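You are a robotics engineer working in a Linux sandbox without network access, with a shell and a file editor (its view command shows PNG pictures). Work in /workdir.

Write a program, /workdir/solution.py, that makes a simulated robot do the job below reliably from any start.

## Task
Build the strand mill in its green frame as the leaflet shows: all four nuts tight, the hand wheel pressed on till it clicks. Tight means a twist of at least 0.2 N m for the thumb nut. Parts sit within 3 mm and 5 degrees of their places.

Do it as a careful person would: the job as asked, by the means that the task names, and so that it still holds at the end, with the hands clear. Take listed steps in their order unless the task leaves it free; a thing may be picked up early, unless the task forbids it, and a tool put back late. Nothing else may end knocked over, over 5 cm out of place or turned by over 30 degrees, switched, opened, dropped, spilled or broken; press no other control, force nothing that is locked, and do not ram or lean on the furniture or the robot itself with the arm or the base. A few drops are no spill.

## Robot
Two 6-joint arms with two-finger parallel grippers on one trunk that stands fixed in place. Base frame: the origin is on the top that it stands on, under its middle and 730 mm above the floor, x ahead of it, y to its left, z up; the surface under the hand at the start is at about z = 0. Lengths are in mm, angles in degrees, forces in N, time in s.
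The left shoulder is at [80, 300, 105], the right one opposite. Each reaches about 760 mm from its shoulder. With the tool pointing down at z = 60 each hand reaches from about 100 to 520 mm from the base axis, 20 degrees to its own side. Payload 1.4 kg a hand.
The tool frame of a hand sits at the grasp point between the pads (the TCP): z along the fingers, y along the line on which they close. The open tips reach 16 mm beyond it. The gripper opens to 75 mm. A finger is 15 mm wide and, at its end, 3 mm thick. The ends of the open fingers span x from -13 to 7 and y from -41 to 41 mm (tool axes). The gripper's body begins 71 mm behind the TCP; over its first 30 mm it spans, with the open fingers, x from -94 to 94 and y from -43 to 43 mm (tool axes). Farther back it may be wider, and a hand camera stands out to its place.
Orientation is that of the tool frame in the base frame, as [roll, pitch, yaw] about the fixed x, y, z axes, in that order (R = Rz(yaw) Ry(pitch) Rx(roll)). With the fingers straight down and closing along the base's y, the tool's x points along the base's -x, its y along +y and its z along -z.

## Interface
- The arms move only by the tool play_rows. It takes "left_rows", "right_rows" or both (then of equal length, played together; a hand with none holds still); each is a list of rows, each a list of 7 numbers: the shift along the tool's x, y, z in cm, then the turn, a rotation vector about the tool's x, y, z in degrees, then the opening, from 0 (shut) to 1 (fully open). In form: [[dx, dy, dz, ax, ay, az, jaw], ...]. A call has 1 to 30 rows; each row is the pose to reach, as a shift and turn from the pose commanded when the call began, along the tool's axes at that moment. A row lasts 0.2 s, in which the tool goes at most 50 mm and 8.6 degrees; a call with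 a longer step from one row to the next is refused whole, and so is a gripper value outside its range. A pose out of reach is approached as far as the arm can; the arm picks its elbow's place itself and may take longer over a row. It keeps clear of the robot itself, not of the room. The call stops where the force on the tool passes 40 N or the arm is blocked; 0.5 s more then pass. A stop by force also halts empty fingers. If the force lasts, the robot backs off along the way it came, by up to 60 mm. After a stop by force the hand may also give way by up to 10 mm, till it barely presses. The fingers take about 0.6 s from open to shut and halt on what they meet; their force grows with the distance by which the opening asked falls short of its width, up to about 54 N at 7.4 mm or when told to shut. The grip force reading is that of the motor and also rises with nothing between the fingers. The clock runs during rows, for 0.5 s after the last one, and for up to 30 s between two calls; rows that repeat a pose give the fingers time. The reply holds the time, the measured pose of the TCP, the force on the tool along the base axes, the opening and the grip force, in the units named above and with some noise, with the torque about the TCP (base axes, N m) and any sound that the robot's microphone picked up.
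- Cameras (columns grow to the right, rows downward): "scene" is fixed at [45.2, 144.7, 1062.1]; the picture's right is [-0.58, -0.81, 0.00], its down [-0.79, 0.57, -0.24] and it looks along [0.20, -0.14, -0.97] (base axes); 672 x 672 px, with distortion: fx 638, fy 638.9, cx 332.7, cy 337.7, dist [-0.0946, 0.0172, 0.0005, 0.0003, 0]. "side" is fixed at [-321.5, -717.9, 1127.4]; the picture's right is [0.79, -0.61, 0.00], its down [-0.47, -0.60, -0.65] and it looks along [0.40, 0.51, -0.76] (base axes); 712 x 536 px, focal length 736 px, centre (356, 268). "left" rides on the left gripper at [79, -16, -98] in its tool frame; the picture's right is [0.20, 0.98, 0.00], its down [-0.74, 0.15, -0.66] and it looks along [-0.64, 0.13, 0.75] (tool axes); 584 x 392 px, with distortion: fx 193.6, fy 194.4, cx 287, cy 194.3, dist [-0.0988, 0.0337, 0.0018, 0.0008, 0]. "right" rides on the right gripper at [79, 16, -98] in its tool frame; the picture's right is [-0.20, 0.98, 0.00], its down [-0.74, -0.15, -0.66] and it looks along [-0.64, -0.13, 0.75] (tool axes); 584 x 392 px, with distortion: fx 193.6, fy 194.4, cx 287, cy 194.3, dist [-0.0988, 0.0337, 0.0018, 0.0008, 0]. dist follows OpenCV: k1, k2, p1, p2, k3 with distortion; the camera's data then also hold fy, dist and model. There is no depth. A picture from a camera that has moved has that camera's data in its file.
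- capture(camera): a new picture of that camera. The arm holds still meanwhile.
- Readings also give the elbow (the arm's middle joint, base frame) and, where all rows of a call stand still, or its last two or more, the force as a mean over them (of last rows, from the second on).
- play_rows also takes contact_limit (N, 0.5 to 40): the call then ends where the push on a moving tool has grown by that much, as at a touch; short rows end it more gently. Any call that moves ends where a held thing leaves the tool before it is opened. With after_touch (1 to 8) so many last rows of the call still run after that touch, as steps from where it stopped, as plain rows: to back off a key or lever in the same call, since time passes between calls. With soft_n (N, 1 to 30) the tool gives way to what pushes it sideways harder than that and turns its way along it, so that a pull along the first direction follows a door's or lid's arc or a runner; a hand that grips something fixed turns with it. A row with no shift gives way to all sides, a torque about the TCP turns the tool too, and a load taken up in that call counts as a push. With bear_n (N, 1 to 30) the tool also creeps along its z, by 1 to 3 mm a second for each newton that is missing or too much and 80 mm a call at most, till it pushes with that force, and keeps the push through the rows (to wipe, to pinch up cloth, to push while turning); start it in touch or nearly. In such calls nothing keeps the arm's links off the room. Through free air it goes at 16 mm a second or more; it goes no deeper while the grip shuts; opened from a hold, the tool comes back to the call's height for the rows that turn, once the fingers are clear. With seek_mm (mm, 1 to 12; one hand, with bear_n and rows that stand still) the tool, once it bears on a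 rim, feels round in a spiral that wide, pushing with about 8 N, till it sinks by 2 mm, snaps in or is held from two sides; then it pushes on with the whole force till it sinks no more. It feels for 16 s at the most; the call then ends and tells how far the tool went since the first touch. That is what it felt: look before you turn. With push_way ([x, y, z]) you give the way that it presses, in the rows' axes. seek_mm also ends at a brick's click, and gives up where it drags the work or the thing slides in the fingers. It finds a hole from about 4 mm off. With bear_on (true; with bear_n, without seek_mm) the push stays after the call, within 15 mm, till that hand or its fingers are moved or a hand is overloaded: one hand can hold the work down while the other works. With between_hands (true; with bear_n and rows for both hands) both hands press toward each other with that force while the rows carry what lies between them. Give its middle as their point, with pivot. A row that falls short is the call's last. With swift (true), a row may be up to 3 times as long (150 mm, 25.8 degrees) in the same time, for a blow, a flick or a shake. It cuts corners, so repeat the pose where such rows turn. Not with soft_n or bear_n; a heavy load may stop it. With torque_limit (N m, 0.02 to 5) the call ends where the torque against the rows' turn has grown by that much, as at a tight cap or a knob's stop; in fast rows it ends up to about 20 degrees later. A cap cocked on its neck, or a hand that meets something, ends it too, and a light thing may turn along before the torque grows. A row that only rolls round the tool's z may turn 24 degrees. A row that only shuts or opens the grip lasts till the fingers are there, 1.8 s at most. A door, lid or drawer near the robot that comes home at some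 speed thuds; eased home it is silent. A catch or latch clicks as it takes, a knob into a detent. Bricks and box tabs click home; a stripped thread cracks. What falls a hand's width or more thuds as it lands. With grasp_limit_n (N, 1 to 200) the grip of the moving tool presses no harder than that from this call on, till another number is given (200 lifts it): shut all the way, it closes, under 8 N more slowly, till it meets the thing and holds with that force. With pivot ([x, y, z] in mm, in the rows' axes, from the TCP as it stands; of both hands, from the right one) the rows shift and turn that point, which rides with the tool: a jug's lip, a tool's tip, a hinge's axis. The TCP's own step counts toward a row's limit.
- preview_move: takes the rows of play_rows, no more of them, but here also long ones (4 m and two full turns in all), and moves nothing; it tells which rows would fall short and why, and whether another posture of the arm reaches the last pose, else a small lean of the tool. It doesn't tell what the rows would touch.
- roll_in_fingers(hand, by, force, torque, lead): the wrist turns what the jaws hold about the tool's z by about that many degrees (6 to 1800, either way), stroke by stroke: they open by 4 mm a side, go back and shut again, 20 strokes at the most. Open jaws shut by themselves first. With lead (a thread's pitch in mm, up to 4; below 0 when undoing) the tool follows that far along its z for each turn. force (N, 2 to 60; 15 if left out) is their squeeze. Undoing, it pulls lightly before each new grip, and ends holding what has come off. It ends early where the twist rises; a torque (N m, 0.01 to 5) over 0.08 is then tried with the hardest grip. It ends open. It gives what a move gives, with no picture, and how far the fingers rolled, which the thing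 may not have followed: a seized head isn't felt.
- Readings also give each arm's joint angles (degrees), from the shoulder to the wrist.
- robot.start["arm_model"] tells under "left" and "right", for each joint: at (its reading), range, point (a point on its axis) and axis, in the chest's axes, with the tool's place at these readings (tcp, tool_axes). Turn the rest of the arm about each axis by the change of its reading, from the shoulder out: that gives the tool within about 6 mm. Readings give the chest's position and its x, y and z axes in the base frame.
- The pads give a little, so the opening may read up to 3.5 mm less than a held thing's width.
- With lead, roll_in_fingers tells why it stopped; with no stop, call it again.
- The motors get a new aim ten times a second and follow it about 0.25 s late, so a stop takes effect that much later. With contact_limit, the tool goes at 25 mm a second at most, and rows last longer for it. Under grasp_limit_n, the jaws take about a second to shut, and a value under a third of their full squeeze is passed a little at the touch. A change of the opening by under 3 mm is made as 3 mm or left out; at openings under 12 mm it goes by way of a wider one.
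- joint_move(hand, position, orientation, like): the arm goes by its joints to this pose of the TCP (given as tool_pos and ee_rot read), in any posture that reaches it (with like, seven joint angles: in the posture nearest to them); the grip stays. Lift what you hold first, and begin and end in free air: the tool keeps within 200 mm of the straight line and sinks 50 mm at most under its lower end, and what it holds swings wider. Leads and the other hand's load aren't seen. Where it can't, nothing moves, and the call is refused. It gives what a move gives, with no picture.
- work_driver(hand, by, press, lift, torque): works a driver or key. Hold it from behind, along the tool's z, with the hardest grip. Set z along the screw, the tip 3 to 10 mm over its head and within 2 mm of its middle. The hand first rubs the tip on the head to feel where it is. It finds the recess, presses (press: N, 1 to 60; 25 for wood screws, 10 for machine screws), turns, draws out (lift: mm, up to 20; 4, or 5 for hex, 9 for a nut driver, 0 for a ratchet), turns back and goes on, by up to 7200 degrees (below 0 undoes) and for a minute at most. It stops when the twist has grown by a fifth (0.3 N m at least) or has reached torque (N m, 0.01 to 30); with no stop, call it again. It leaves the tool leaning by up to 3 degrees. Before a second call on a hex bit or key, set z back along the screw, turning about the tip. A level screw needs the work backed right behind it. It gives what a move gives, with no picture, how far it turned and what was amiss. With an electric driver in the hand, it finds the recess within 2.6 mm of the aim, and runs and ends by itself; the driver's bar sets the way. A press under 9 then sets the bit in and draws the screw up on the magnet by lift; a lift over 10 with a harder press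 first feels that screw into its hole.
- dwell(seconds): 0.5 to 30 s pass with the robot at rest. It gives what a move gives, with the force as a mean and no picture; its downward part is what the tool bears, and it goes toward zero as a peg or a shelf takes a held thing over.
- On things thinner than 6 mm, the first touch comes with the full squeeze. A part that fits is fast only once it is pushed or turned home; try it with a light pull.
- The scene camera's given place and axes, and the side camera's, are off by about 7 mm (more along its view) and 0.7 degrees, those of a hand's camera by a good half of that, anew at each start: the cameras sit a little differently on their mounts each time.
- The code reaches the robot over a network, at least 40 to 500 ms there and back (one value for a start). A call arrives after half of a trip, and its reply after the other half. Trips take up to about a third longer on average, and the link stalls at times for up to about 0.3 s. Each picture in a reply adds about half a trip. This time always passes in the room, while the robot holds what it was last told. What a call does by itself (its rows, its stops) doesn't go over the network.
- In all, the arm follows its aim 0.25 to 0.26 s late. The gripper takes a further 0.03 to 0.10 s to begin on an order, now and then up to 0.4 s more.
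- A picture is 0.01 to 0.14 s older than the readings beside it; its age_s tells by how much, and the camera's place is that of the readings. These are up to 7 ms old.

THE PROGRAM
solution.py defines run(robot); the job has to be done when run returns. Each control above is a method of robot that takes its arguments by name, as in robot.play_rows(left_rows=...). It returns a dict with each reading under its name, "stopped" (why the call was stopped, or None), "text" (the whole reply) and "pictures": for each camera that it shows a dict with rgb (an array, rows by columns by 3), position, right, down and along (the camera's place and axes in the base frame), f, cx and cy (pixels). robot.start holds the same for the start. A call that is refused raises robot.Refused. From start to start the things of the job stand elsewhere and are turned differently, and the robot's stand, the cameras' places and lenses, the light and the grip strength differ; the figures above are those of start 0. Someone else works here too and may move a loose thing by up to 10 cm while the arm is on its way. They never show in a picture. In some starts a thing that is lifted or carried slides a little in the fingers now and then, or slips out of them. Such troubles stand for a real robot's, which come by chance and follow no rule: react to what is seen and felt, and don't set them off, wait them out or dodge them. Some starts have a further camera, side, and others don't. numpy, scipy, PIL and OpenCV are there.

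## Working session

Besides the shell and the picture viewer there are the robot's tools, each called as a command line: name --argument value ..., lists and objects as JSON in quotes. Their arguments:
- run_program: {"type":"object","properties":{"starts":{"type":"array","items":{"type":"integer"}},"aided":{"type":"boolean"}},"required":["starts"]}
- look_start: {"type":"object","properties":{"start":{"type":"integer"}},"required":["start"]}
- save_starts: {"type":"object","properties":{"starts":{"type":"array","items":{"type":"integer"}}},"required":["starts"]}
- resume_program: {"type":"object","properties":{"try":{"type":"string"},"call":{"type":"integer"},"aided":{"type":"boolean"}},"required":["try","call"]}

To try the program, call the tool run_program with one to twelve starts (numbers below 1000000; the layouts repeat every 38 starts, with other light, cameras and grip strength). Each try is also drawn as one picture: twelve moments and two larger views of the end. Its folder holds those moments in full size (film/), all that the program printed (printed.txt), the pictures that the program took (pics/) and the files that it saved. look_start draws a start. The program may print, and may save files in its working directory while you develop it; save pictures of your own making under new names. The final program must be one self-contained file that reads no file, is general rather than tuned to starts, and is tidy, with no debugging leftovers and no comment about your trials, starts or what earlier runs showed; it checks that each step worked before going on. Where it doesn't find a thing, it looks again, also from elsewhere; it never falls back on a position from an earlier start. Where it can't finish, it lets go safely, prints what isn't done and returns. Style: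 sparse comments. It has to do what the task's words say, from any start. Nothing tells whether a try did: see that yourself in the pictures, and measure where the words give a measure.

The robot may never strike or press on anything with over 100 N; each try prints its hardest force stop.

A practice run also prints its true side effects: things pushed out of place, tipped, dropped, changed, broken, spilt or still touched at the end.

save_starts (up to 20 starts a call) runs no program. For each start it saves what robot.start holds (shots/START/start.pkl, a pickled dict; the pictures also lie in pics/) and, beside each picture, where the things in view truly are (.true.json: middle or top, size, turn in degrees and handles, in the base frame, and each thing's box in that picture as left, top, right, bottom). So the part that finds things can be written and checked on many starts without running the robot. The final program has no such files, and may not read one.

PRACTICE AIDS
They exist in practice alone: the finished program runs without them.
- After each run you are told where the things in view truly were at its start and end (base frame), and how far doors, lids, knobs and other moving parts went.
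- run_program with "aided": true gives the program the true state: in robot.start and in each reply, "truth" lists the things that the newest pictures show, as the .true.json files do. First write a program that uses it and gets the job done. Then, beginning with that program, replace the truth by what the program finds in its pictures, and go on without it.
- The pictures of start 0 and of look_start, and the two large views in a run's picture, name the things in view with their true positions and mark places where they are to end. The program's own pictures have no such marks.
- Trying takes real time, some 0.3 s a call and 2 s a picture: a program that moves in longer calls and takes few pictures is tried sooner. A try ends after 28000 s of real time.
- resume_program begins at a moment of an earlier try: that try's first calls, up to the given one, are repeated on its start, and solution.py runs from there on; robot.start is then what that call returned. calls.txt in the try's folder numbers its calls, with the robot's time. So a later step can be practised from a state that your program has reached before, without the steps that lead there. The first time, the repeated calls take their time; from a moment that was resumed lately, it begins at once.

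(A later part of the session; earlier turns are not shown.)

```bash
cd /workdir/dev; wc -l *.py; cat geo.py see.py parts.py
```

```text
   184 arm.py
    87 ba2.py
   289 bench.py
    17 build.py
    96 chain.py
    28 d1.py
    23 d2.py
    48 dbg.py
    34 f1.py
    30 f2.py
   172 find.py
   126 geo.py
   146 harness.py
   348 job.py
    21 k1.py
     2 lib.py
    13 mont.py
    42 p1.py
    19 p2.py
    23 p3.py
   102 parts.py
   181 plan.py
    77 room.py
   282 see.py
     9 show.py
    17 t1.py
    27 w1.py
     9 x1.py
    13 x2.py
     5 x3.py
    44 x4.py
  2514 total
import itertools
from functools import cached_property

import cv2
import numpy as np
from scipy.sparse.csgraph import dijkstra
from scipy.spatial import ConvexHull
from scipy.spatial.transform import Rotation

# ---------------------------------------------------------------- poses (mm, degrees)

EX, EY, EZ = np.eye(3)
DOWN = np.diag([-1.0, 1.0, -1.0])
inv = np.linalg.inv
norm = np.linalg.norm


def rot(v):
    return Rotation.from_rotvec(v, degrees=True).as_matrix()


def rotvec(R):
    return Rotation.from_matrix(R[..., :3, :3]).as_rotvec(degrees=True)


def pose(p=(0, 0, 0), R=None):
    T = np.eye(4)
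    T[:3, 3] = p
    if R is not None:
        T[:3, :3] = R
    return T


def flat(x, y, z=0.0, yaw=0.0):
    return pose((x, y, z), rot(EZ * yaw))


def twist(x):
    T = np.tile(np.eye(4), x.shape[:-1] + (1, 1))
    T[..., :3, :3], T[..., :3, 3] = rot(x[..., 3:]), x[..., :3]
    return T


def untwist(T):
    return np.concatenate([T[..., :3, 3], rotvec(T)], -1)


def carry(T, p):
    return np.asarray(p) @ T[..., :3, :3].swapaxes(-1, -2) + (T[:3, 3] if T.ndim == 2 else T[..., None, :3, 3])


def shifted(T, d):
    return pose(d) @ T


def heading(T):
    return np.degrees(np.arctan2(T[1, 0], T[0, 0]))


def unit(v):
    return v / np.maximum(norm(v, axis=-1, keepdims=True), 1e-9)


def ramp(x, a, b):
    return np.clip((x - a) / (b - a), 0, 1)


# ---------------------------------------------------------------- shapes

class Solid:
    """A convex solid, less any convex cuts."""

    def __init__(self, points, paint, bevel=0.0, cuts=()):
        self.points = np.asarray(points, float)
        self.paint, self.bevel, self.cuts = paint, bevel, cuts
        hull = ConvexHull(self.points)
        planes = np.unique(hull.equations.round(6), axis=0)
        self.normals, self.offsets = planes[:, :3], -planes[:, 3]
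        self.middle = (self.points.min(0) + self.points.max(0)) / 2
        self.radius = norm(self.points - self.middle, axis=1).max()
        edges = []
        for i, around in enumerate(hull.neighbors):
            for k, j in enumerate(around):
                n, m = hull.equations[i, :3], hull.equations[j, :3]
                if j > i and n @ m < 0.99999:
                    edges.append([*self.points[np.delete(hull.simplices[i], k)], n, m])
        self.edges = np.array(edges)

    def span(self, eye, rays):
        slope = rays @ self.normals.T
        slope[np.abs(slope) < 1e-9] = 1e-9
        t = (self.offsets - self.normals @ eye) / slope
        near, far = np.where(slope < 0, t, -1e9), np.where(slope > 0, t, 1e9)
        return near.max(1), far.min(1), self.normals[near.argmax(1)], self.normals[far.argmin(1)]

    def hit(self, eye, rays):
        near, far, normal, _ = self.span(eye, rays)
        spans = [cut.span(eye, rays) for cut in self.cuts]
        for enter, leave, _, wall in spans * min(2, len(spans)):
            inside = (enter <= near + 1e-4) & (leave > near)
            near, normal = np.where(inside, leave, near), np.where(inside[:, None], -wall, normal)
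        return np.where((near < far - 1e-3) & (near > 0), near, np.inf), normal


def prism(outline, lo, hi, paint=None, axis=2, **more):
    points = np.array([[a, b, c] for a, b in outline for c in (lo, hi)])
    return Solid(points[:, ([2, 0, 1], [0, 2, 1], [0, 1, 2])[axis]], paint, **more)


def box(xs, ys, zs, paint=None, **more):
    return prism([(x, y) for x in xs for y in ys], *zs, paint, **more)


def ring(a, b, r, sides=24, phase=0.0):
    angles = np.radians(phase + np.arange(sides) * 360 / sides)
    return np.c_[a + r * np.cos(angles), b + r * np.sin(angles)]


def pm(x):
    return -x, x


def wire(solids, spacing):
    """Points along the edges of solids."""
    points = np.vstack([np.linspace(a, b, int(norm(b - a) / spacing) + 2) for s in solids for a, b, _, _ in s.edges])
    return points[np.unique(np.round(points / spacing * 2), axis=0, return_index=True)[1]]

# ---------------------------------------------------------------- pictures

PAINTS = ("green", "brass", "black", "steel", "red", "blue", "brown", "wood", "finger")


def likeness(rgb):
    """How much each colour (scaled so that the table is 1) looks like each paint."""
    logs = np.log(rgb + 0.04)
    u, v = logs[..., 0] - logs[..., 1], logs[..., 2] - logs[..., 1]
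    light, strength, hue = rgb.mean(-1), np.hypot(u, v), np.degrees(np.arctan2(-v, u))

    def tint(middle, width, faint, full):
        return ramp(strength, faint, full) * ramp(np.abs((hue - middle + 180) % 360 - 180), width + 5, width - 5)

    grey = ramp(np.hypot(u, v - 0.03), 0.3, 0.15)
    dark = grey * ramp(light, 0.62, 0.42)
    brass = np.maximum(tint(80, 20, 0.25, 0.5), tint(90, 16, 0.13, 0.2) * ramp(light, 1.02, 1.12))
    return np.stack([tint(160, 38, 0.11, 0.22), brass, dark, grey * ramp(light, 0.15, 0.3),
                     tint(8, 18, 0.3, 0.55), tint(-120, 28, 0.18, 0.35), tint(40, 14, 0.15, 0.28),
                     tint(59, 16, 0.13, 0.24), dark], -1)


def edge_field(image):
    """The direction of the edge at each pixel as a doubled angle, with a strength of up to 1."""
    down, across = np.gradient(np.log(cv2.GaussianBlur(image, (0, 0), 0.9) + 0.1), axis=(0, 1))
    field = (across + 1j * down) ** 2
    field /= np.abs(field) + 0.02 ** 2
    return np.dstack([field.real, field.imag]).astype(np.float32)


class Shot:
    """A picture with its lens; self.T is the camera's pose as far as it is known."""

    def __init__(self, picture):
        axes = np.column_stack([picture[k] for k in ("right", "down", "along")])
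        u, _, vt = np.linalg.svd(axes)
        self.T = pose(picture["position"], u @ vt)
        self.focal = np.array([picture["f"], picture.get("fy", picture["f"])])
        self.centre = np.array([picture["cx"], picture["cy"]]) - 0.5
        self.dist = np.array(picture.get("dist", np.zeros(5)), float)
        rgb = np.asarray(picture["rgb"], np.float32)
        self.size = np.array(rgb.shape[1::-1])
        some = rgb[::4, ::4].reshape(-1, 3) + 1
        pale = some[some.min(1) > 0.7 * some.max(1)]
        pale = pale[pale[:, 1] >= 0.55 * np.percentile(pale[:, 1], 90)]
        self.rgb = rgb / np.median(pale, axis=0)
        self.hidden = np.zeros(rgb.shape[:2], bool)

    @cached_property
    def masks(self):
        return dict(zip(PAINTS, likeness(cv2.GaussianBlur(self.rgb, (0, 0), 0.6)).astype(np.float32).transpose(2, 0, 1)))

    @cached_property
    def edges(self):
        return edge_field(self.rgb.mean(2))

    def pixels(self, p):
        """Pixels of points given in the camera's axes."""
        xy = p[..., :2] / np.maximum(p[..., 2:], 1e-3)
        xy = xy * np.minimum(1, 2.2 / np.maximum(norm(xy, axis=-1, keepdims=True), 1e-9))
        x, y = xy[..., 0], xy[..., 1]
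        k1, k2, p1, p2, k3 = self.dist
        r = x * x + y * y
        bent = np.stack([x * k + 2 * p1 * x * y + p2 * (r + 2 * x * x),
                         y * k + p1 * (r + 2 * y * y) + 2 * p2 * x * y], -1)
        return bent * self.focal + self.centre

    def project(self, p):
        return self.pixels(carry(inv(self.T), p))

    def rays(self, uv):
        """Unit rays, in the camera's axes, through pixels."""
        uv = np.asarray(uv, float)
        ray = np.concatenate([(uv - self.centre) / self.focal, np.ones_like(uv[..., :1])], -1)
        for _ in range(12):
            ray[..., :2] += 0.8 * (uv - self.pixels(ray)) / self.focal
        return unit(ray)

    def on_plane(self, uv, z):
        ray = self.rays(uv) @ self.T[:3, :3].T
        return self.T[:3, 3] + ray * (z - self.T[2, 3]) / np.minimum(ray[..., 2:], -1e-3)

    def shows(self, uv, margin=3):
        return ((uv >= margin) & (uv <= self.size - 1 - margin)).all(-1)

    def colours(self, uv, image=None):
        uv = np.asarray(uv, np.float32)
        image = self.rgb if image is None else image
        if not uv.size:
            return np.zeros(uv.shape[:-1] + image.shape[2:])
        grid = uv.reshape(len(uv), -1, 2)
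        out = cv2.remap(image, grid[..., 0], grid[..., 1], cv2.INTER_CUBIC, borderMode=cv2.BORDER_REPLICATE)
        return np.maximum(out, 0).reshape(uv.shape[:-1] + image.shape[2:])


def cast(scene, rays):
    """Depth, normal, paint and item that unit rays meet in a scene of (solids, pose in the camera)."""
    depth, normal = np.full(len(rays), np.inf), np.zeros((len(rays), 3))
    paint, item = np.full(len(rays), -1), np.full(len(rays), -1)
    for i, (solids, T) in enumerate(scene):
        eye, local = inv(T)[:3, 3], rays @ T[:3, :3]
        for solid in solids:
            to = solid.middle - eye
            near = np.flatnonzero(to @ to - (local @ to) ** 2 < solid.radius ** 2)
            if len(near):
                t, n = solid.hit(eye, local[near])
                closer = t < depth[near]
                k = near[closer]
                depth[k], normal[k] = t[closer], n[closer] @ T[:3, :3].T
                paint[k], item[k] = PAINTS.index(solid.paint), i
    return depth, normal, paint, item


class Outline:
    """Points along the edges of one item of a scene that a shot should show."""

    def __init__(self, shot, scene, index, spacing=2.5):
        solids, T = scene[index]
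        eye = inv(T)[:3, 3]
        parts = [(s, s.bevel, 1) for s in solids] + [(c, 0.0, -1) for s in solids for c in s.cuts]
        a, b, n, m = np.concatenate([s.edges for s, _, _ in parts]).transpose(1, 0, 2)
        bevel, sign, source = np.concatenate([[(r, g, i)] * len(s.edges) for i, (s, r, g) in enumerate(parts)]).T
        facing_n, facing_m = ((eye - a) * n).sum(1) > 0, ((eye - a) * m).sum(1) > 0
        rim, sharp = facing_n != facing_m, (n * m).sum(1) < 0.8
        wanted = np.where(sign > 0, rim | sharp & facing_n, sharp)
        length = norm(b - a, axis=1) * shot.focal[0] / np.maximum(norm((a + b) / 2 - eye, axis=1), 30)
        count = np.ceil(length / spacing).astype(int) * wanted
        e = np.repeat(np.arange(len(a)), count)
        share = (np.arange(len(e)) - (np.cumsum(count) - count)[e] + 0.5) / count[e]
        p, along = a[e] + (b - a)[e] * share[:, None], unit(b - a)[e]
        seen = shot.shows(shot.pixels(carry(T, p))) & (carry(T, p)[:, 2] > 12)
        e, p, along = e[seen], p[seen], along[seen]
        across = unit(np.cross(along, p - eye))
        across *= np.where((across * (n + m)[e]).sum(1) < 0, -1, 1)[:, None]
        far = norm(p - eye, axis=1)
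        pixel = (far / shot.focal[0])[:, None]
        rays = np.concatenate([unit(carry(T, p + across * d)) for d in (-0.003, 0.003, -2 * pixel, 2 * pixel)])
        depth, normal, paint, item = (x.reshape(4, len(p), *x.shape[1:]) for x in cast(scene, rays))
        depth = np.minimum(depth, 1e4)
        real = (np.abs(depth[:2].min(0) - far) < 0.5) & (
            (np.abs(depth[0] - depth[1]) > 1) | ((normal[0] * normal[1]).sum(1) < 0.8) | (paint[0] != paint[1]))
        real &= (paint[0] == paint[2]) & (paint[1] == paint[3])
        inset = bevel[e] * rim[e] * sharp[e] * (np.abs((across * n[e]).sum(1)) + np.abs((across * m[e]).sum(1)) - 1)
        self.points = (p - across * np.maximum(inset, 0)[:, None])[real]
        self.along, self.across, self.paints = along[real], across[real], paint[:2, real].T
        self.weight = np.minimum(1, length[e] / count[e] / spacing * 1.3)[real]
        self.edge, self.share, self.source = e[real], share[seen][real], source[e][real].astype(int)
        self.rim = (np.abs(depth[0] - depth[1]) > 1)[real]

    def match(self, shot, T, reach):
        """Looks across each point, so many pixels either way, for the edge in the picture."""
        uv = shot.pixels(carry(T, self.points))
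        tangent = unit(shot.pixels(carry(T, self.points + 0.05 * self.along)) - uv)
        normal = tangent[:, ::-1] * (1, -1)
        normal *= np.sign(((shot.pixels(carry(T, self.points + 0.05 * self.across)) - uv) * normal).sum(1))[:, None]
        steps = np.arange(-2 * reach - 4, 2 * reach + 5) / 2
        line = uv[:, None] + steps[:, None] * normal[:, None]
        strip = sum(shot.colours(line + k * tangent[:, None]) for k in (-0.8, 0, 0.8)) / 3
        light = strip ** 2.2
        slope = norm(light[:, 4:-2] - light[:, 2:-4], axis=2)
        like = likeness(strip)
        rows = np.arange(len(uv))
        sides = []
        for side, part in enumerate((np.s_[:-8], np.s_[8:])):
            own, other = self.paints[:, side], self.paints[:, 1 - side]
            sides.append(np.where((own >= 0)[:, None], like[rows, part, own], 1 - 0.7 * like[rows, part, other]))
        left, mid, right = slope[:, :-2], slope[:, 1:-1], slope[:, 2:]
        contrast = norm(strip[:, 5:-3] - strip[:, 3:-5], axis=2) / (0.25 + strip[:, 4:-4].mean(2))
        score = ((mid >= left) & (mid > right)) * np.sqrt(contrast) * sides[0] * sides[1]
        score *= np.exp(-(steps[4:-4] / reach) ** 2) * shot.shows(line[:, 4:-4])
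        k = score.argmax(1)
        left, mid, right = left[rows, k], mid[rows, k], right[rows, k]
        offset = steps[4:-4][k] + np.clip(0.25 * (left - right) / np.minimum(left - 2 * mid + right, -1e-6), -0.25, 0.25)
        self.found, self.normal = uv + offset[:, None] * normal, normal
        fitting = (sides[0] * sides[1])[rows, k]
        bare = (self.paints.min(1) < 0) & (self.paints.max(1) == PAINTS.index("steel"))
        fitting = np.where(bare, np.minimum(1, 2.5 * fitting), fitting)
        self.trust = ramp(contrast[rows, k], 0.04, np.where(bare, 0.17, 0.25)) * fitting * (score[rows, k] > 0)
        self.trust *= self.weight * np.where(self.paints[:, 0] == self.paints[:, 1], 0.3, 1)

    def miss(self, shot, T):
        return ((shot.pixels(carry(T, self.points)) - self.found) * self.normal).sum(1)

    def slopes(self, shot, T):
        """How the misses change with a twist of the item."""
        p = carry(T, self.points)
        uv = shot.pixels(p)
        grad = np.stack([((shot.pixels(p + 0.01 * d) - uv) * self.normal).sum(1) / 0.01 for d in T[:3, :3].T], 1)
        return np.c_[grad, np.radians(np.cross(self.points, grad))]


def adjoint(T):
    """Maps a twist in T's axes to the axes that T is given in."""
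    R = T[:3, :3]
    return np.block([[R, np.radians(np.cross(T[:3, 3], R.T).T)], [np.zeros((3, 3)), R]])


def spread(mm, degrees):
    return np.diag(np.r_[np.ones(3) * mm, np.ones(3) * degrees])


class Fit:
    """Lays one item of a scene onto the edges of a shot; doubt's columns are the twists that it may take."""

    def __init__(self, shot, scene, index, doubt, reaches=(4, 2, 2), mean=None):
        scene = list(scene)
        solids, T = scene[index]
        mean = T if mean is None else mean
        z = np.linalg.lstsq(doubt, untwist(inv(mean) @ T), rcond=None)[0]
        self.info, self.score, self.count, self.agree = np.zeros((6, 6)), 0.0, 0.0, 0.0
        for reach in reaches:
            scene[index] = solids, T
            self.outline = edge = Outline(shot, scene, index, max(2.5, reach / 2) if len(solids) > 8 else 1.5)
            if len(edge.points) < 8:
                break
            edge.match(shot, T, reach)
            for scale in np.array([1, 0.6, 0.35, 0.25]) * reach:
                miss, J = edge.miss(shot, T), edge.slopes(shot, T)
                weight = edge.trust / (1 + (miss / scale) ** 2) ** 2 / (0.3 * reach) ** 2
                self.info = J.T @ (J * weight[:, None])
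                z -= np.linalg.solve(doubt.T @ self.info @ doubt + np.eye(len(z)), doubt.T @ J.T @ (weight * miss) + z)
                T = mean @ twist(doubt @ z)
            self.count = (edge.trust * np.exp(-(edge.miss(shot, T) / 0.7) ** 2)).sum()
            self.agree = self.count / (edge.trust.sum() + 3)
            self.score = self.count / (edge.weight * np.where(edge.paints[:, 0] == edge.paints[:, 1], 0.1, 1)).sum()
        self.T, self.surprise = T, norm(z)


def outline_of(shot, solid, T):
    """A solid's silhouette as a polygon in eighths of a pixel."""
    p = carry(T, solid.points)
    if p[:, 2].max() < 10:
        return None
    if solid.radius > 0.12 * p[:, 2].min():
        p = carry(T, np.linspace(solid.edges[:, 0], solid.edges[:, 1], 5).reshape(-1, 3))
    return cv2.convexHull((shot.pixels(p[p[:, 2] > 5]) * 8).astype(np.int32))


def silhouette(shot, scene, grow=0):
    mask = np.zeros(shot.hidden.shape, np.uint8)
    for solids, T in scene:
        for polygon in (outline_of(shot, solid, T) for solid in solids):
            if polygon is not None:
                cv2.fillConvexPoly(mask, polygon, 1, shift=3)
    return cv2.dilate(mask, np.ones((2 * grow + 1,) * 2, np.uint8)) > 0


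def cover(shot, solids, T, reach):
    """Turns a pose about the lens till the solids cover their paints (bare steel: their edges) best.
    Gives the gain, the share met and the pose."""
    drawn = [(s, outline_of(shot, s, T)) for s in sorted(solids, key=lambda s: carry(T, s.middle)[2] - s.middle[2], reverse=True)]
    if T[2, 3] < 25 or any(polygon is None for _, polygon in drawn):
        return 0.0, 0.0, T
    corners = np.vstack([polygon for _, polygon in drawn])[:, 0] // 8
    lo, hi = np.maximum(corners.min(0) - 5, 0), np.minimum(corners.max(0) + 6, shot.size)
    if (hi - lo).min() < 8:
        return 0.0, 0.0, T
    labels = np.zeros((hi - lo)[::-1], np.uint8)
    for solid, polygon in drawn:
        cv2.fillConvexPoly(labels, (polygon - lo * 8).astype(np.int32), PAINTS.index(solid.paint) + 1, shift=3)
    around = cv2.dilate(labels, np.ones((9, 9), np.uint8)) > cv2.dilate(labels, np.ones((3, 3), np.uint8)) * 16
    start, stop = np.maximum(lo - reach, 0), np.minimum(hi + reach, shot.size)
    window = np.s_[start[1]:stop[1], start[0]:stop[0]]
    gain, area, seen = 0.0, 1, ~shot.hidden[window]
    paints = {s.paint for s in solids} - {"steel"}
    for paint in paints:
        inside = labels == PAINTS.index(paint) + 1
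        mask = shot.masks[paint][window]
        gain += cv2.matchTemplate((2 * mask - 1) * seen, inside.astype(np.float32), cv2.TM_CCORR)
        gain -= cv2.matchTemplate(mask * seen, around.astype(np.float32), cv2.TM_CCORR) / 2
        area += inside.sum()
    if not paints:
        for cut in solids[0].cuts:
            cv2.fillConvexPoly(labels, (outline_of(shot, cut, T) - lo * 8).astype(np.int32), 0, shift=3)
        edges = edge_field(1 + 0.2 * (labels > 0))
        gain = cv2.matchTemplate(shot.edges[window] * seen[..., None], edges, cv2.TM_CCORR)
        area += (edges ** 2).sum()
    _, best, _, at = cv2.minMaxLoc(gain)
    old, new = shot.rays([(lo + hi) / 2, (lo + hi) / 2 + start + at - lo])
    return best, best / area, pose(R=rot(np.degrees(np.cross(old, new)))) @ T

# ---------------------------------------------------------------- the kit, in the mill's axes:
# x from the guide's pocket toward the towers, y along the rollers (the wheel is at -y), z up

TOWER_Y, STUD_X, SLOT_Z, POST_Z, STUD_Z, POCKET_X = 45.0, 26.0, 45.3, 128.3, 147.2, -58.0
SHAFT_END = -78.5
TIP, PAD = 16.0, 6.0


def frame_shape():
    solids = [box((-74.8, 49.8), pm(79.8), (0.6, 11.2), "green", bevel=1.5),
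              box((-68, -48), pm(27), (11.2, 31.9), "green", bevel=1.5, cuts=[box((-61.6, -54.4), pm(20.6), (16, 31.9))])]
    for s in (-1, 1):
        ys = s * 39, s * 51
        solids.append(box(pm(37), ys, (11.2, SLOT_Z), "green", bevel=1.5))
        for t in (-1, 1):
            solids += [box((t * 10.3, t * 37), ys, (SLOT_Z, POST_Z), "green", bevel=1.5),
                       prism(ring(t * STUD_X, s * TOWER_Y, 2.9, 16), POST_Z, STUD_Z, "steel"),
                       prism(ring(t * 50.5 - 12.5, s * 68, 6.7, 6), 11.2, 15.9, "steel")]
    return solids


def block_shape(height, paint, grooves):
    cuts = [box((s * 9.9, s * 14.4), pm(6.42), pm(height / 2)) for s in (-1, 1)]
    cuts += [prism([(x, s * (height / 2 + z)) for x, z in ring(0, 0, 5.5, 20) if z < 1e-6], *pm(9.35), axis=1)
             for s in grooves]
    return [box(pm(14.4), pm(9.35), pm(height / 2), paint, bevel=0.4, cuts=cuts)]


def roller_shape(paint, end):
    return [prism(ring(0, 0, 15, 32), -34, 34, paint, axis=1, bevel=0.5),
            prism(ring(0, 0, 5), end, 56.5, "steel", axis=1, bevel=0.8)]


def bore(x, y, r, lo, hi, axis=2):
    return prism(ring(x, y, r, 16), lo, hi, axis=axis)


FRAME = frame_shape()
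CRADLE = [box(pm(55), pm(60), (0, 6), "wood")] + [
    box(pm(52), (s * 42, s * 50), (6, 26), "wood", cuts=[box((x - 6, x + 6), (s * 42, s * 50), (20, 26)) for x in pm(32)])
    for s in (-1, 1)]
RACK = [box(pm(29), pm(52), (0, 4.6), "wood")] + [box((s * 12, s * 18), pm(50), (4.6, 14), "wood") for s in (-1, 1)]
STAND = [box(pm(16), pm(36), (0, 19.8), "wood", bevel=1)]


def turns(axis, count):
    return np.array([pose(R=rot(axis * 360 * k / count)) for k in range(count)])


def product(a, b):
    return (a[:, None] @ b).reshape(-1, 4, 4)


class Kind:
    """A sort of part: its shape, the turns that leave it the same, how it can lie and how it can be pinched."""

    def __init__(self, name, solids, same, rests, pinches, mass=0.0):
        self.name, self.solids, self.same, self.mass = name, solids, same, mass
        self.paint = solids[0].paint
        self.corners = np.vstack([s.points for s in solids])
        self.size = norm(self.corners, axis=1).max()
        self.rests = [pose(EZ * -(self.corners @ rot(v).T)[:, 2].min(), rot(v)) for v in rests]
        grasps, widths, costs = [], [], []
        for axis, width, spot, cost in pinches:
            along = EY if axis[2] else EZ
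            start = np.column_stack([np.cross(axis, along), axis, along])
            for angle in np.arange(0, 360, 7.5):
                R = rot(axis * angle) @ start
                grasps.append(pose(np.array(spot) - (TIP - PAD) * R[:, 2], R))
                widths.append(width)
                costs.append(cost)
        self.grasps, self.widths, self.costs = np.array(grasps), np.array(widths), np.array(costs)


def block_pinches(height, ends):
    return [(EY, 18.8, (0, 0, s * (height / 2 - depth)), 0.0) for s in ends for depth in (4, 7)] + [
        (EY, 18.8, (0, 0, 0), 0.5), (EX, 29, (0, 0, 0), 6.0), (EZ, height, (0, 0, 0), 6.0)]


HALF_X, HALF_Y, HALF_Z = (turns(axis, 2) for axis in np.eye(3))
UPRIGHT, OVER, ON_X, ON_Y = (0, 0, 0), (0, 180, 0), (0, 90, 0), (90, 0, 0)
BRASS = Kind("brass block", block_shape(26, "brass", (1,)), HALF_Z, (UPRIGHT, OVER, ON_X, ON_Y),
             block_pinches(26, (1, -1)), 0.09)
SPACER = Kind("spacer block", block_shape(31, "black", (1, -1)), product(HALF_Z, HALF_Y), (UPRIGHT, ON_X, ON_Y),
              block_pinches(31, (1,)))
STEEL = Kind("steel roller", roller_shape("steel", SHAFT_END), turns(EY, 36), (UPRIGHT,),
             [(s * EX, 30, (0, y, 0), abs(y) / 10) for s in (1, -1) for y in (0, -10, 10)], 0.4)
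RED = Kind("red roller", roller_shape("red", -56.5), product(turns(EY, 36), HALF_Z), (UPRIGHT,),
           [(EX, 30, (0, y, 0), abs(y) / 10) for y in (0, -10, 10)], 0.12)
BAR = Kind("clamp bar", [box(pm(38), pm(9), pm(4), "steel", bevel=0.5, cuts=[bore(x, 0, 3.9, -4, 4) for x in pm(STUD_X)])],
           product(HALF_Z, HALF_Y), (UPRIGHT, ON_Y),
           [(EY, 18, (0, 0, 3), 0.0), (EY, 18, (7, 0, 3), 4.0), (EY, 18, (0, 0, 5.5), 4.0), (EZ, 8, (0, 4, 0), 6.0)], 0.08)
NUT = Kind("thumb nut", [prism(ring(0, 0, 13, 12, 15), -3, 8, "black", cuts=[bore(0, 0, 3.3, -3, 8)]),
                         prism(ring(0, 0, 7, 16), -8, -3, "black", cuts=[bore(0, 0, 3.3, -8, -3)])],
           turns(EZ, 12), (UPRIGHT, (42, 0, 0), ON_Y, OVER), [(EY, 25.1, (0, 0, 2), 0.0)])
WHEEL = Kind("hand wheel", [prism(ring(0, 0, 27, 40), -7.5, 7.5, "brown", bevel=1.7),
                            prism(ring(0, 0, 11), -24.5, -7.5, "brown", bevel=1.9, cuts=[bore(0, 0, 5, -24.5, -7.5)])],
             turns(EZ, 36), (UPRIGHT, (46, 0, 0), ON_Y, OVER), [(EY, 54, (0, 0, 0), 0.0)])
GUIDE = Kind("strand guide", [box(pm(3), pm(20), pm(41), "blue", bevel=0.5,
                                  cuts=[bore(y, 30, 2.25, -3, 3, axis=0) for y in (-12, 0, 12)])],
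             HALF_Z, (ON_X,), [(EY, 40, (x, 0, z), x) for x in (0, 4.5, 6.5) for z in (32, 20)] + [(EX, 6, (0, 0, 30), 1.0)])
```

```bash
cd /workdir/dev; cat chain.py room.py find.py
```

```text
# ---------------------------------------------------------------- the arm's geometry, from the foot of its first axis

LINKS = ((0, 0, 0), (20, 0, 105), (0, 0, 264), (245.05, 0, 59.9), (0, 0, -74), (0, 0, 0))
AXES = (2, 1, 1, 1, 0, 2)
FLANGE = pose((-44, 0, -166.3), DOWN)
LOWEST = np.array([-140, -55, -62, -178, -88, -118])
HIGHEST = np.array([140, 118, 85, -2, 88, 118])
STIFFNESS = np.array([2.5, 3.5, 3.5, 0.22, 0.165, 0.165])  # N m a degree
MASSES = ((1, (0, 0, 132), 1.4), (2, (122, 0, 30), 1.0), (3, (0, 0, -37), 0.45), (4, (0, 0, -20), 0.4),
          (5, (0, 0, -66), 0.7))


def chain(q):
    """Poses of the six links and the tool, for any array of joint angles."""
    q = np.radians(q)
    T, out = np.eye(4), []
    for j, (link, axis) in enumerate(zip(LINKS, AXES)):
        step = np.tile(pose(link), q.shape[:-1] + (1, 1))
        a, b = (axis + 1) % 3, (axis + 2) % 3
        step[..., a, a] = step[..., b, b] = np.cos(q[..., j])
        step[..., b, a] = np.sin(q[..., j])
        step[..., a, b] = -step[..., b, a]
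        T = T @ step
        out.append(T)
    return np.stack(out + [T @ FLANGE], -3)


def joints(T):
    """Joint angles for any array of tool poses; beyond reach the elbow's angle is out of its range."""
    wrist = T @ inv(FLANGE)
    x, y, z = (wrist[..., k, 3] for k in range(3))
    swing = np.arctan2(y, x)
    c, s = np.cos(swing)[..., None], np.sin(swing)[..., None]
    ahead, side = c * wrist[..., 0, :3] + s * wrist[..., 1, :3], c * wrist[..., 1, :3] - s * wrist[..., 0, :3]
    pitch = np.arctan2(ahead[..., 2], wrist[..., 2, 2])
    pitch = np.where(pitch > 2, pitch - 2 * np.pi, pitch)
    r = np.hypot(x, y) - LINKS[4][2] * np.sin(pitch) - LINKS[1][0]
    h = z - LINKS[4][2] * np.cos(pitch) - LINKS[1][2]
    upper, fore = LINKS[2][2], norm(LINKS[3])
    bend = np.arccos(np.clip((r * r + h * h - upper ** 2 - fore ** 2) / (2 * upper * fore), -1, 1))
    shoulder = np.arctan2(r, h) - np.arctan2(fore * np.sin(bend), upper + fore * np.cos(bend))
    elbow = bend - np.arctan2(LINKS[3][0], LINKS[3][2])
    return np.degrees(np.stack([swing, shoulder, elbow, pitch - shoulder - elbow, -np.arcsin(np.clip(side[..., 2], -1, 1)),
                                np.arctan2(side[..., 0], side[..., 1])], -1))


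def leeway(q):
    return np.minimum(q - LOWEST, HIGHEST - q).min(-1)


def levers(q, way):
    """Torque on each joint, in N m, for each newton that the hand pushes along a way (in the foot's axes)."""
    links = chain(q)
    axes = np.stack([links[..., j, :3, axis] for j, axis in enumerate(AXES)], -2)
    return np.cross(axes, links[..., 6:, :3, 3] - links[..., :6, :3, 3]) @ way / 1000


def gravity(q, load):
    """Torque of the arm's weight and its load on each joint, in N m."""
    links = chain(q)
    torque = np.zeros(np.shape(q))
    for link, at, mass in MASSES + ((6, (0, 0, 0), load),):
        centre = links[..., link, :3, :] @ (*at, 1)
        for j in range(min(link + 1, 6)):
            moment = np.cross(centre - links[..., j, :3, 3], -0.00981 * mass * EZ)
            torque[..., j] += (moment * links[..., j, :3, AXES[j]]).sum(-1)
    return torque


def finger_shape(side):
    levels = [[(6.3, 0, 16.6), (-6.4, 0, 16.6), (5.3, 3.4, 16.6), (-5.4, 3.4, 16.6)]]
    for z, front, back, ridge, thick in ((-3, 8.2, -27, 0.8, 9.5), (-25, 4.2, -46.5, 3.9, 15.7),
                                         (-52, 4.7, -75, 2.6, 28.4), (-66, 4.7, -90, 2.6, 32)):
        y = 0.063 * (15 - z)
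        levels.append([(front, y, z), (back, y, z), (ridge, thick, z), (back + 3, y + 3, z)])
    return [Solid(np.array(a + b) * (1, side, 1), "finger") for a, b in zip(levels, levels[1:])]


FINGERS = {side: finger_shape(side) for side in (-1, 1)}
PALM = [box((-94, 5), pm(45), (-101, -65), "finger")]
WRIST = [prism(ring(-44, 0, 31, 8), -135, -101, "finger"), box((-15, 80), pm(14), (-134, -114), "finger"),
         box((70, 100), pm(30), (-124, -88), "finger")]
SIGHT_LINE = [Solid([(x, y, z) for x, w, z in ((75, 16, -92), (20, 3, -10), (19, 3, -12)) for y in pm(w)], "finger")]
LIMBS = ([prism(ring(5, 0, 50, 8), 0, 140, "finger")],
         [box(pm(34), pm(42), (-30, 298), "finger")],
         [box((-35, 90), pm(45), (-35, 95), "finger"), box((90, 280), pm(36), (25, 95), "finger")],
         [box((-35, 92), pm(36), (-108, 0), "finger")],
         [box(pm(34), pm(34), (-40, 34), "finger")])
FOOT = [box(pm(38), pm(102), (0, 12), "finger"), box(pm(40), pm(42), (0, 70), "finger")]
MAST = [prism(ring(0, 0, 50, 12), 0, 65, "finger"), prism(ring(0, 0, 36, 8), 65, 120, "finger"),
        Solid([(x + dx, y, z) for x, y in ring(0, 0, 28, 8) for dx, z in ((5, 100), (-160, 560))], "finger")]


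def hand_scene(T, gap):
    return [(FINGERS[side], T @ pose(EY * side * gap / 2)) for side in (-1, 1)] + [(PALM, T)]

# ---------------------------------------------------------------- keeping clear

class Hull:
    """Convex solids as planes, corners and points along their edges."""

    def __init__(self, solids, spacing=8):
        self.planes = [np.c_[s.normals, -s.offsets].astype(np.float32) for s in solids]
        self.corners = np.vstack([s.points for s in solids])
        self.lo, self.hi = self.corners.min(0), self.corners.max(0)
        self.wires = {fine: wire(solids, spacing * (1 if fine else 2.5)) for fine in (False, True)}

    def distance(self, points, horizon):
        """For each set of points, how near it comes."""
        flatted = points.reshape(-1, 3)
        near = np.flatnonzero(((flatted > self.lo - horizon) & (flatted < self.hi + horizon)).all(1))
        out = np.full(len(flatted), horizon, np.float32)
        if len(near):
            lifted = np.vstack([flatted[near].T, np.ones(len(near))]).astype(np.float32)
            out[near] = np.minimum(np.min([(planes @ lifted).max(0) for planes in self.planes], 0), horizon)
        return out.reshape(points.shape[:-1]).min(-1)


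HULLS = {}


def hull(solids):
    if id(solids) not in HULLS:
        HULLS[id(solids)] = solids, Hull(solids, 4 if solids in FINGERS.values() else 20 if solids in LIMBS else 8)
    return HULLS[id(solids)][1]


class Room:
    """The table and a list of (solids, pose, room to leave) as obstacles."""
    HORIZON = 24

    def __init__(self, items, floor=0.0):
        self.floor = floor
        self.items = [(hull(solids), inv(T), pad) for solids, T, pad in items]
        corners = [carry(T, hull(solids).corners) for solids, T, _ in items]
        self.corners = corners
        self.lo = np.array([c.min(0) - pad for c, (_, _, pad) in zip(corners, items)])
        self.hi = np.array([c.max(0) + pad for c, (_, _, pad) in zip(corners, items)])

    def distance(self, solids, poses, fine=True, want=0):
        """How much room, over what it wants, a body has in each pose."""
        body, horizon = hull(solids), self.HORIZON + want
        cloud = carry(poses, body.wires[fine])
        out = np.minimum(cloud[..., 2].min(1) - self.floor, horizon)
        lo, hi = cloud.min(1)[:, None] - horizon, cloud.max(1)[:, None] + horizon
        near = ((self.lo < hi) & (self.hi > lo)).all(2)
        for k in np.flatnonzero(near.any(0)):
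            (other, into, pad), rows = self.items[k], near[:, k]
            out[rows] = np.min([out[rows], other.distance(carry(into, cloud[rows]), horizon + pad) - pad,
                                body.distance(carry(inv(poses[rows]), self.corners[k]), horizon + pad) - pad], 0)
        return out - want

    def clearance(self, arm, tools, gap, held=None, fine=True, enough=-np.inf):
        """The room that the arm has at each tool pose; held is (solids, pose in the tool)."""
        tools = np.reshape(tools, (-1, 4, 4))
        links = arm.foot @ chain(joints(inv(arm.foot) @ tools))
        bodies = [(PALM, tools, 3), (WRIST, tools, 6)]
        bodies += [(FINGERS[side], tools @ pose(EY * side * gap / 2), 0) for side in (-1, 1)]
        bodies += [(LIMBS[k], links[:, k], 10) for k in (3, 2)] + ([(held[0], tools @ held[1], 0)] if held else [])
        room = np.full(len(tools), float(self.HORIZON))
        for solids, poses, want in bodies:
            room = np.minimum(room, self.distance(solids, poses, fine, want))
            if np.any(room < enough):
                return room
        return np.minimum(room, own_room(inv(arm.foot) @ tools))


def own_room(tools):
    """How far the palm and the camera stay from the arm's own shoulder; the poses are given from its foot."""
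    p = carry(tools, np.array([(-44, 0, -83), (85, 0, -105.0)]))
    p[..., 2] = np.maximum(p[..., 2] - 150, 0)
    return (norm(p, axis=-1) - (136, 52)).min(-1)

# ---------------------------------------------------------------- finding things that stand on the table

ASKEW = 14.0
SHEET_LEAN = pose(R=rot(EY * 28))
LEAFLET = [prism([(-6, 0), (195, 0), (195, 30), (150, 272), (136, 272)], -213, 213, "steel", axis=1)]


def placed(solids, T):
    return [Solid(carry(T, s.points), s.paint, s.bevel, placed(s.cuts, T)) for s in solids]


class Holder:
    """A wooden holder with the parts that lie on it at first."""

    def __init__(self, solids, paint, radius, height, parts, span):
        self.solids, self.paint, self.radius, self.height, self.parts, self.span = solids, paint, radius, height, parts, span
        self.full = solids + [s for kind, T in parts for s in placed(kind.solids, T)]


HOLDERS = (Holder(CRADLE, "red", 12, 25, [(STEEL, pose((-32, 0, 25))), (RED, pose((32, 0, 25)))], 360),
           Holder(STAND, "blue", 5, 55, [(GUIDE, pose((0, 0, 46)))], 180),
           Holder(RACK, "wood", 12, 10, [(BAR, pose((0, y, 18))) for y in pm(29)], 180))


def blobs(shot, paint, z, least, most, allowed):
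    """Middles, on the plane z, of patches of a paint that are between so many mm thick; the thickest first."""
    mask = ((shot.masks[paint] > 0.4) & ~shot.hidden).astype(np.uint8)
    mask = cv2.morphologyEx(mask, cv2.MORPH_CLOSE, np.ones((3, 3), np.uint8))
    depth = cv2.GaussianBlur(cv2.distanceTransform(mask, cv2.DIST_L2, 5), (0, 0), 1)
    rows, columns = np.nonzero((depth == cv2.dilate(depth, np.ones((7, 7)))) & (depth > 1.2))
    points = shot.on_plane(np.c_[columns, rows], z)
    thick = depth[rows, columns] * carry(inv(shot.T), points)[:, 2] / shot.focal[0]
    out = []
    for k in np.argsort(-thick):
        if least < thick[k] < most and allowed(points[k]) and all(norm(points[k] - p) > 14 for p in out):
            out.append(points[k])
    return out


def table_doubt(T, mm=12, degrees=10, loose=1.0):
    """The twists of a thing that stands on the table, or that may be so much looser in its height and tilt."""
    upright = pose(R=T[:3, :3].T)
    return adjoint(upright) @ np.diag([mm, mm, min(2 * loose, 8), 0.5 * loose, 0.5 * loose, degrees])


def guesses(shot, solids, rest, point, yaws, reach, middle=(0, 0, 0)):
    """Level poses near the ray to a point, as (gain, share, pose), by how well they cover their paints."""
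    view = inv(shot.T)
    point = shot.on_plane(shot.project(point), carry(rest, middle)[2])
    pixels = int(reach * shot.focal[0] / max(carry(view, point)[2], 40)) + 2
    for yaw in yaws:
        T = flat(*point[:2], 0, yaw) @ flat(-middle[0], -middle[1]) @ rest
        gain, share, moved = cover(shot, solids, view @ T, pixels)
        anchor = carry(T, middle)
        yield gain, share, shifted(T, shot.on_plane(shot.pixels(carry(moved, middle)), anchor[2]) - anchor)


def settle_on(shot, solids, T, reaches, others=(), loose=1.0):
    """Fits a thing that stands level, or lies askew; the fit gets its pose and a merit."""
    fit = Fit(shot, [(solids, inv(shot.T) @ T)] + list(others), 0, table_doubt(T, loose=loose), reaches)
    fit.place, fit.askew = shot.T @ fit.T, loose == ASKEW
    if not fit.askew:
        spot = shot.on_plane(shot.pixels(fit.T[:3, 3]), T[2, 3])
        fit.place = pose(spot, rot(EZ * rotvec(fit.place @ inv(T))[2]) @ T[:3, :3])
    fit.gain, fit.share, _ = cover(shot, solids, fit.T, 0)
    fit.merit = fit.count * (1 - 0.12 / max(fit.score, 0.12)) * ramp(fit.share, 0, 0.15)
    return fit


def best_fit(shot, solids, rest, points, yaws, reach, tries=3, others=(), loose=1.0, middle=(0, 0, 0)):
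    starts = []
    for _, share, T in sorted((g for p in points for g in guesses(shot, solids, rest, p, yaws, reach, middle)),
                              key=lambda g: -g[0]):
        if share > 0.05 and len(starts) < tries and all(
                norm(T[:3, 3] - S[:3, 3]) > 25 or 20 < norm(rotvec(T @ inv(S))) % 180 < 160 or yaws[-1] > 180
                and norm(rotvec(T @ inv(S))) > 20 for S in starts):
            starts.append(T)
    near = starts and shot.focal[0] > 0.7 * norm(starts[0][:3, 3] - shot.T[:3, 3])
    reaches = (6, 4, 3, 2) if near or len(solids) > 2 else (3, 2, 2)
    fits = [settle_on(shot, solids, T, (8,) * (loose == ASKEW) + reaches, others, loose) for T in starts]
    return max(fits, key=lambda f: f.merit, default=None)


def leaflet_merit(shot, places):
    """The leaflet shows as three rows of four pictures with clear gutters; places are rows of x, y and heading."""
    marks = carry(SHEET_LEAN, [(0, y + dy, z + dz) for y in (-151, -50, 50, 151) for z in (36, 124, 212)
                               for dy, dz in ((0, 0), (-46, 5), (46, 5), (0, 45))])
    light = cv2.GaussianBlur(shot.rgb.mean(2), (0, 0), 1.5)
    paper = cv2.morphologyEx(light, cv2.MORPH_CLOSE, np.ones((51, 51), np.uint8))
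    ink = cv2.GaussianBlur(np.clip(1 - light / (paper + 0.01), 0, 0.4), (0, 0), 2.5)
    out = []
    for part in np.array_split(places, len(places) // 2000 + 1):
        c, s = np.cos(np.radians(part[:, 2:])), np.sin(np.radians(part[:, 2:]))
        p = np.stack([part[:, :1] + c * marks[:, 0] - s * marks[:, 1], part[:, 1:2] + s * marks[:, 0] + c * marks[:, 1],
                      marks[:, 2] + 0 * c], -1)
        uv = shot.project(p)
        column, row = np.clip(uv.round().astype(int), 0, shot.size - 1).transpose(2, 0, 1)
        seen = (shot.shows(uv) & ~shot.hidden[row, column]).reshape(len(p), 12, 4)
        dark = ink[row, column].reshape(len(p), 12, 4)
        gutter = (dark * seen)[..., 1:].sum(2) / np.maximum(seen[..., 1:].sum(2), 1)
        out.append((np.clip(dark[..., 0] - gutter - 0.08, -0.12, 0.12) * seen[..., 0] * (seen.sum(2) > 2)).sum(1))
    return np.concatenate(out)


def find_leaflet(shots):
    places = np.mgrid[70:330:12, -330:330:12, -28:29:7].reshape(3, -1).T.astype(float)
    places = places[np.argsort(-sum(leaflet_merit(shot, places) for shot in shots))[:20]]
    places = (places[:, None] + np.mgrid[-8:9:4, -8:9:4, -4:5:2].reshape(3, -1).T).reshape(-1, 3)
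    merits = sum(leaflet_merit(shot, places) for shot in shots)
    x, y, yaw = places[merits.argmax()]
    return flat(x, y, 0, yaw), merits.max()


def find_holder(shot, holder, allowed):
    points = blobs(shot, holder.paint, holder.height, holder.radius / 4, holder.radius * 3, allowed)
    middle = next((s.middle for s in holder.full if s.paint == holder.paint and holder.paint != "wood"), np.zeros(3))
    fit = best_fit(shot, holder.full, np.eye(4), points[:8], range(0, holder.span, 15), 35, middle=middle, loose=2)
    return fit


SORTS = (("brass", 13, 4, 22), ("black", 12, 5, 22), ("brown", 25, 10, 36), ("red", 15, 7, 22), ("blue", 5, 8, 28),
         ("steel", 8, 0, 0))


def busy_spots(shot, z, allowed, count=14):
    """Places on the plane z with the most edges round them that nothing known accounts for."""
    busy = cv2.GaussianBlur(norm(shot.edges, axis=2) ** 3 * ~shot.hidden, (0, 0), 8)
    rows, columns = np.nonzero((busy == cv2.dilate(busy, np.ones((9, 9)))) & (busy > 0.04))
    out = []
    for point in shot.on_plane(np.c_[columns, rows], z)[np.argsort(-busy[rows, columns])]:
        if len(out) < count and allowed(point) and all(norm(point - p) > 30 for p in out):
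            out.append(point)
    return out


def ribbed(shot, T):
    """How much the light changes across the upper face of a standing brass block, given in the camera."""
    up = np.sign(inv(T)[2, 3])
    points = np.array([[(x, y, 13 * up) for y in (-3, 0, 3)] for x in np.arange(-6.5, 7)])
    light = shot.colours(shot.pixels(carry(T, points.reshape(-1, 3))).reshape(-1, 3, 2)).mean((1, 2))
    return np.ptp(light) / light.mean()


def identify(shot, kinds, point, reach, things, tumbled=False, hunches=()):
    """Fits of the part at a point among known things, the likeliest first."""
    fits, others = [], [(solids, inv(shot.T) @ T) for solids, T in things]
    room = Room([(solids, T, 0.0) for solids, T in things])
    nearest = min(hull(solids).distance(carry(inv(T), point)[None], 200) for solids, T in things)
    for kind in kinds:
        usual = 2 if kind is BRASS else 1
        ways = [(rest, 1.0, 1.0 if k < usual else 0.6 if kind is BAR else 0.85) for k, rest in enumerate(kind.rests) if tumbled or k < usual]
        if tumbled and nearest < kind.size + 5:
            ways += [(shifted(rest, EZ * 11), ASKEW, odds ** 3 * 0.85) for rest, _, odds in ways]
        for rest, loose, odds in ways:
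            upright = abs(rest[2, 2]) > 0.9
            yaws = [0] if kind is WHEEL and upright else [0, 15] if kind is NUT and upright else range(
                0, 180 if upright and kind is not STEEL else 360, 15 if kind.size < 35 else 10)
            fit = best_fit(shot, kind.solids, rest, [point], yaws, reach, 4, others, loose)
            if fit:
                gap = room.distance(kind.solids, fit.place[None])[0]
                fits.append((kind, odds * (1 - 0.6 * tumbled * (ramp(gap, 3, 7) + ramp(gap, -1.5, -3))), fit))
        for T in (T for other, T in hunches if other is kind):
            if norm(np.cross(T[:3, 3] - shot.T[:3, 3], unit(point - shot.T[:3, 3]))) < reach + kind.size:
                T = shot.T @ cover(shot, kind.solids, inv(shot.T) @ T, 8)[2]
                fits.append((kind, 0.95, settle_on(shot, kind.solids, T, (6, 4, 3, 2), others, ASKEW)))
    for kind, odds, fit in fits:
        fit.kind, fit.merit = kind, fit.merit * odds
        if kind is BRASS and abs(fit.place[2, 2]) > 0.9:
            fit.ribs = ribbed(shot, fit.T)
            fit.merit *= 1.0 if (fit.ribs > 0.25) == (fit.place[2, 2] > 0) else 0.3
    return sorted((fit for _, _, fit in fits), key=lambda f: -f.merit)
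```

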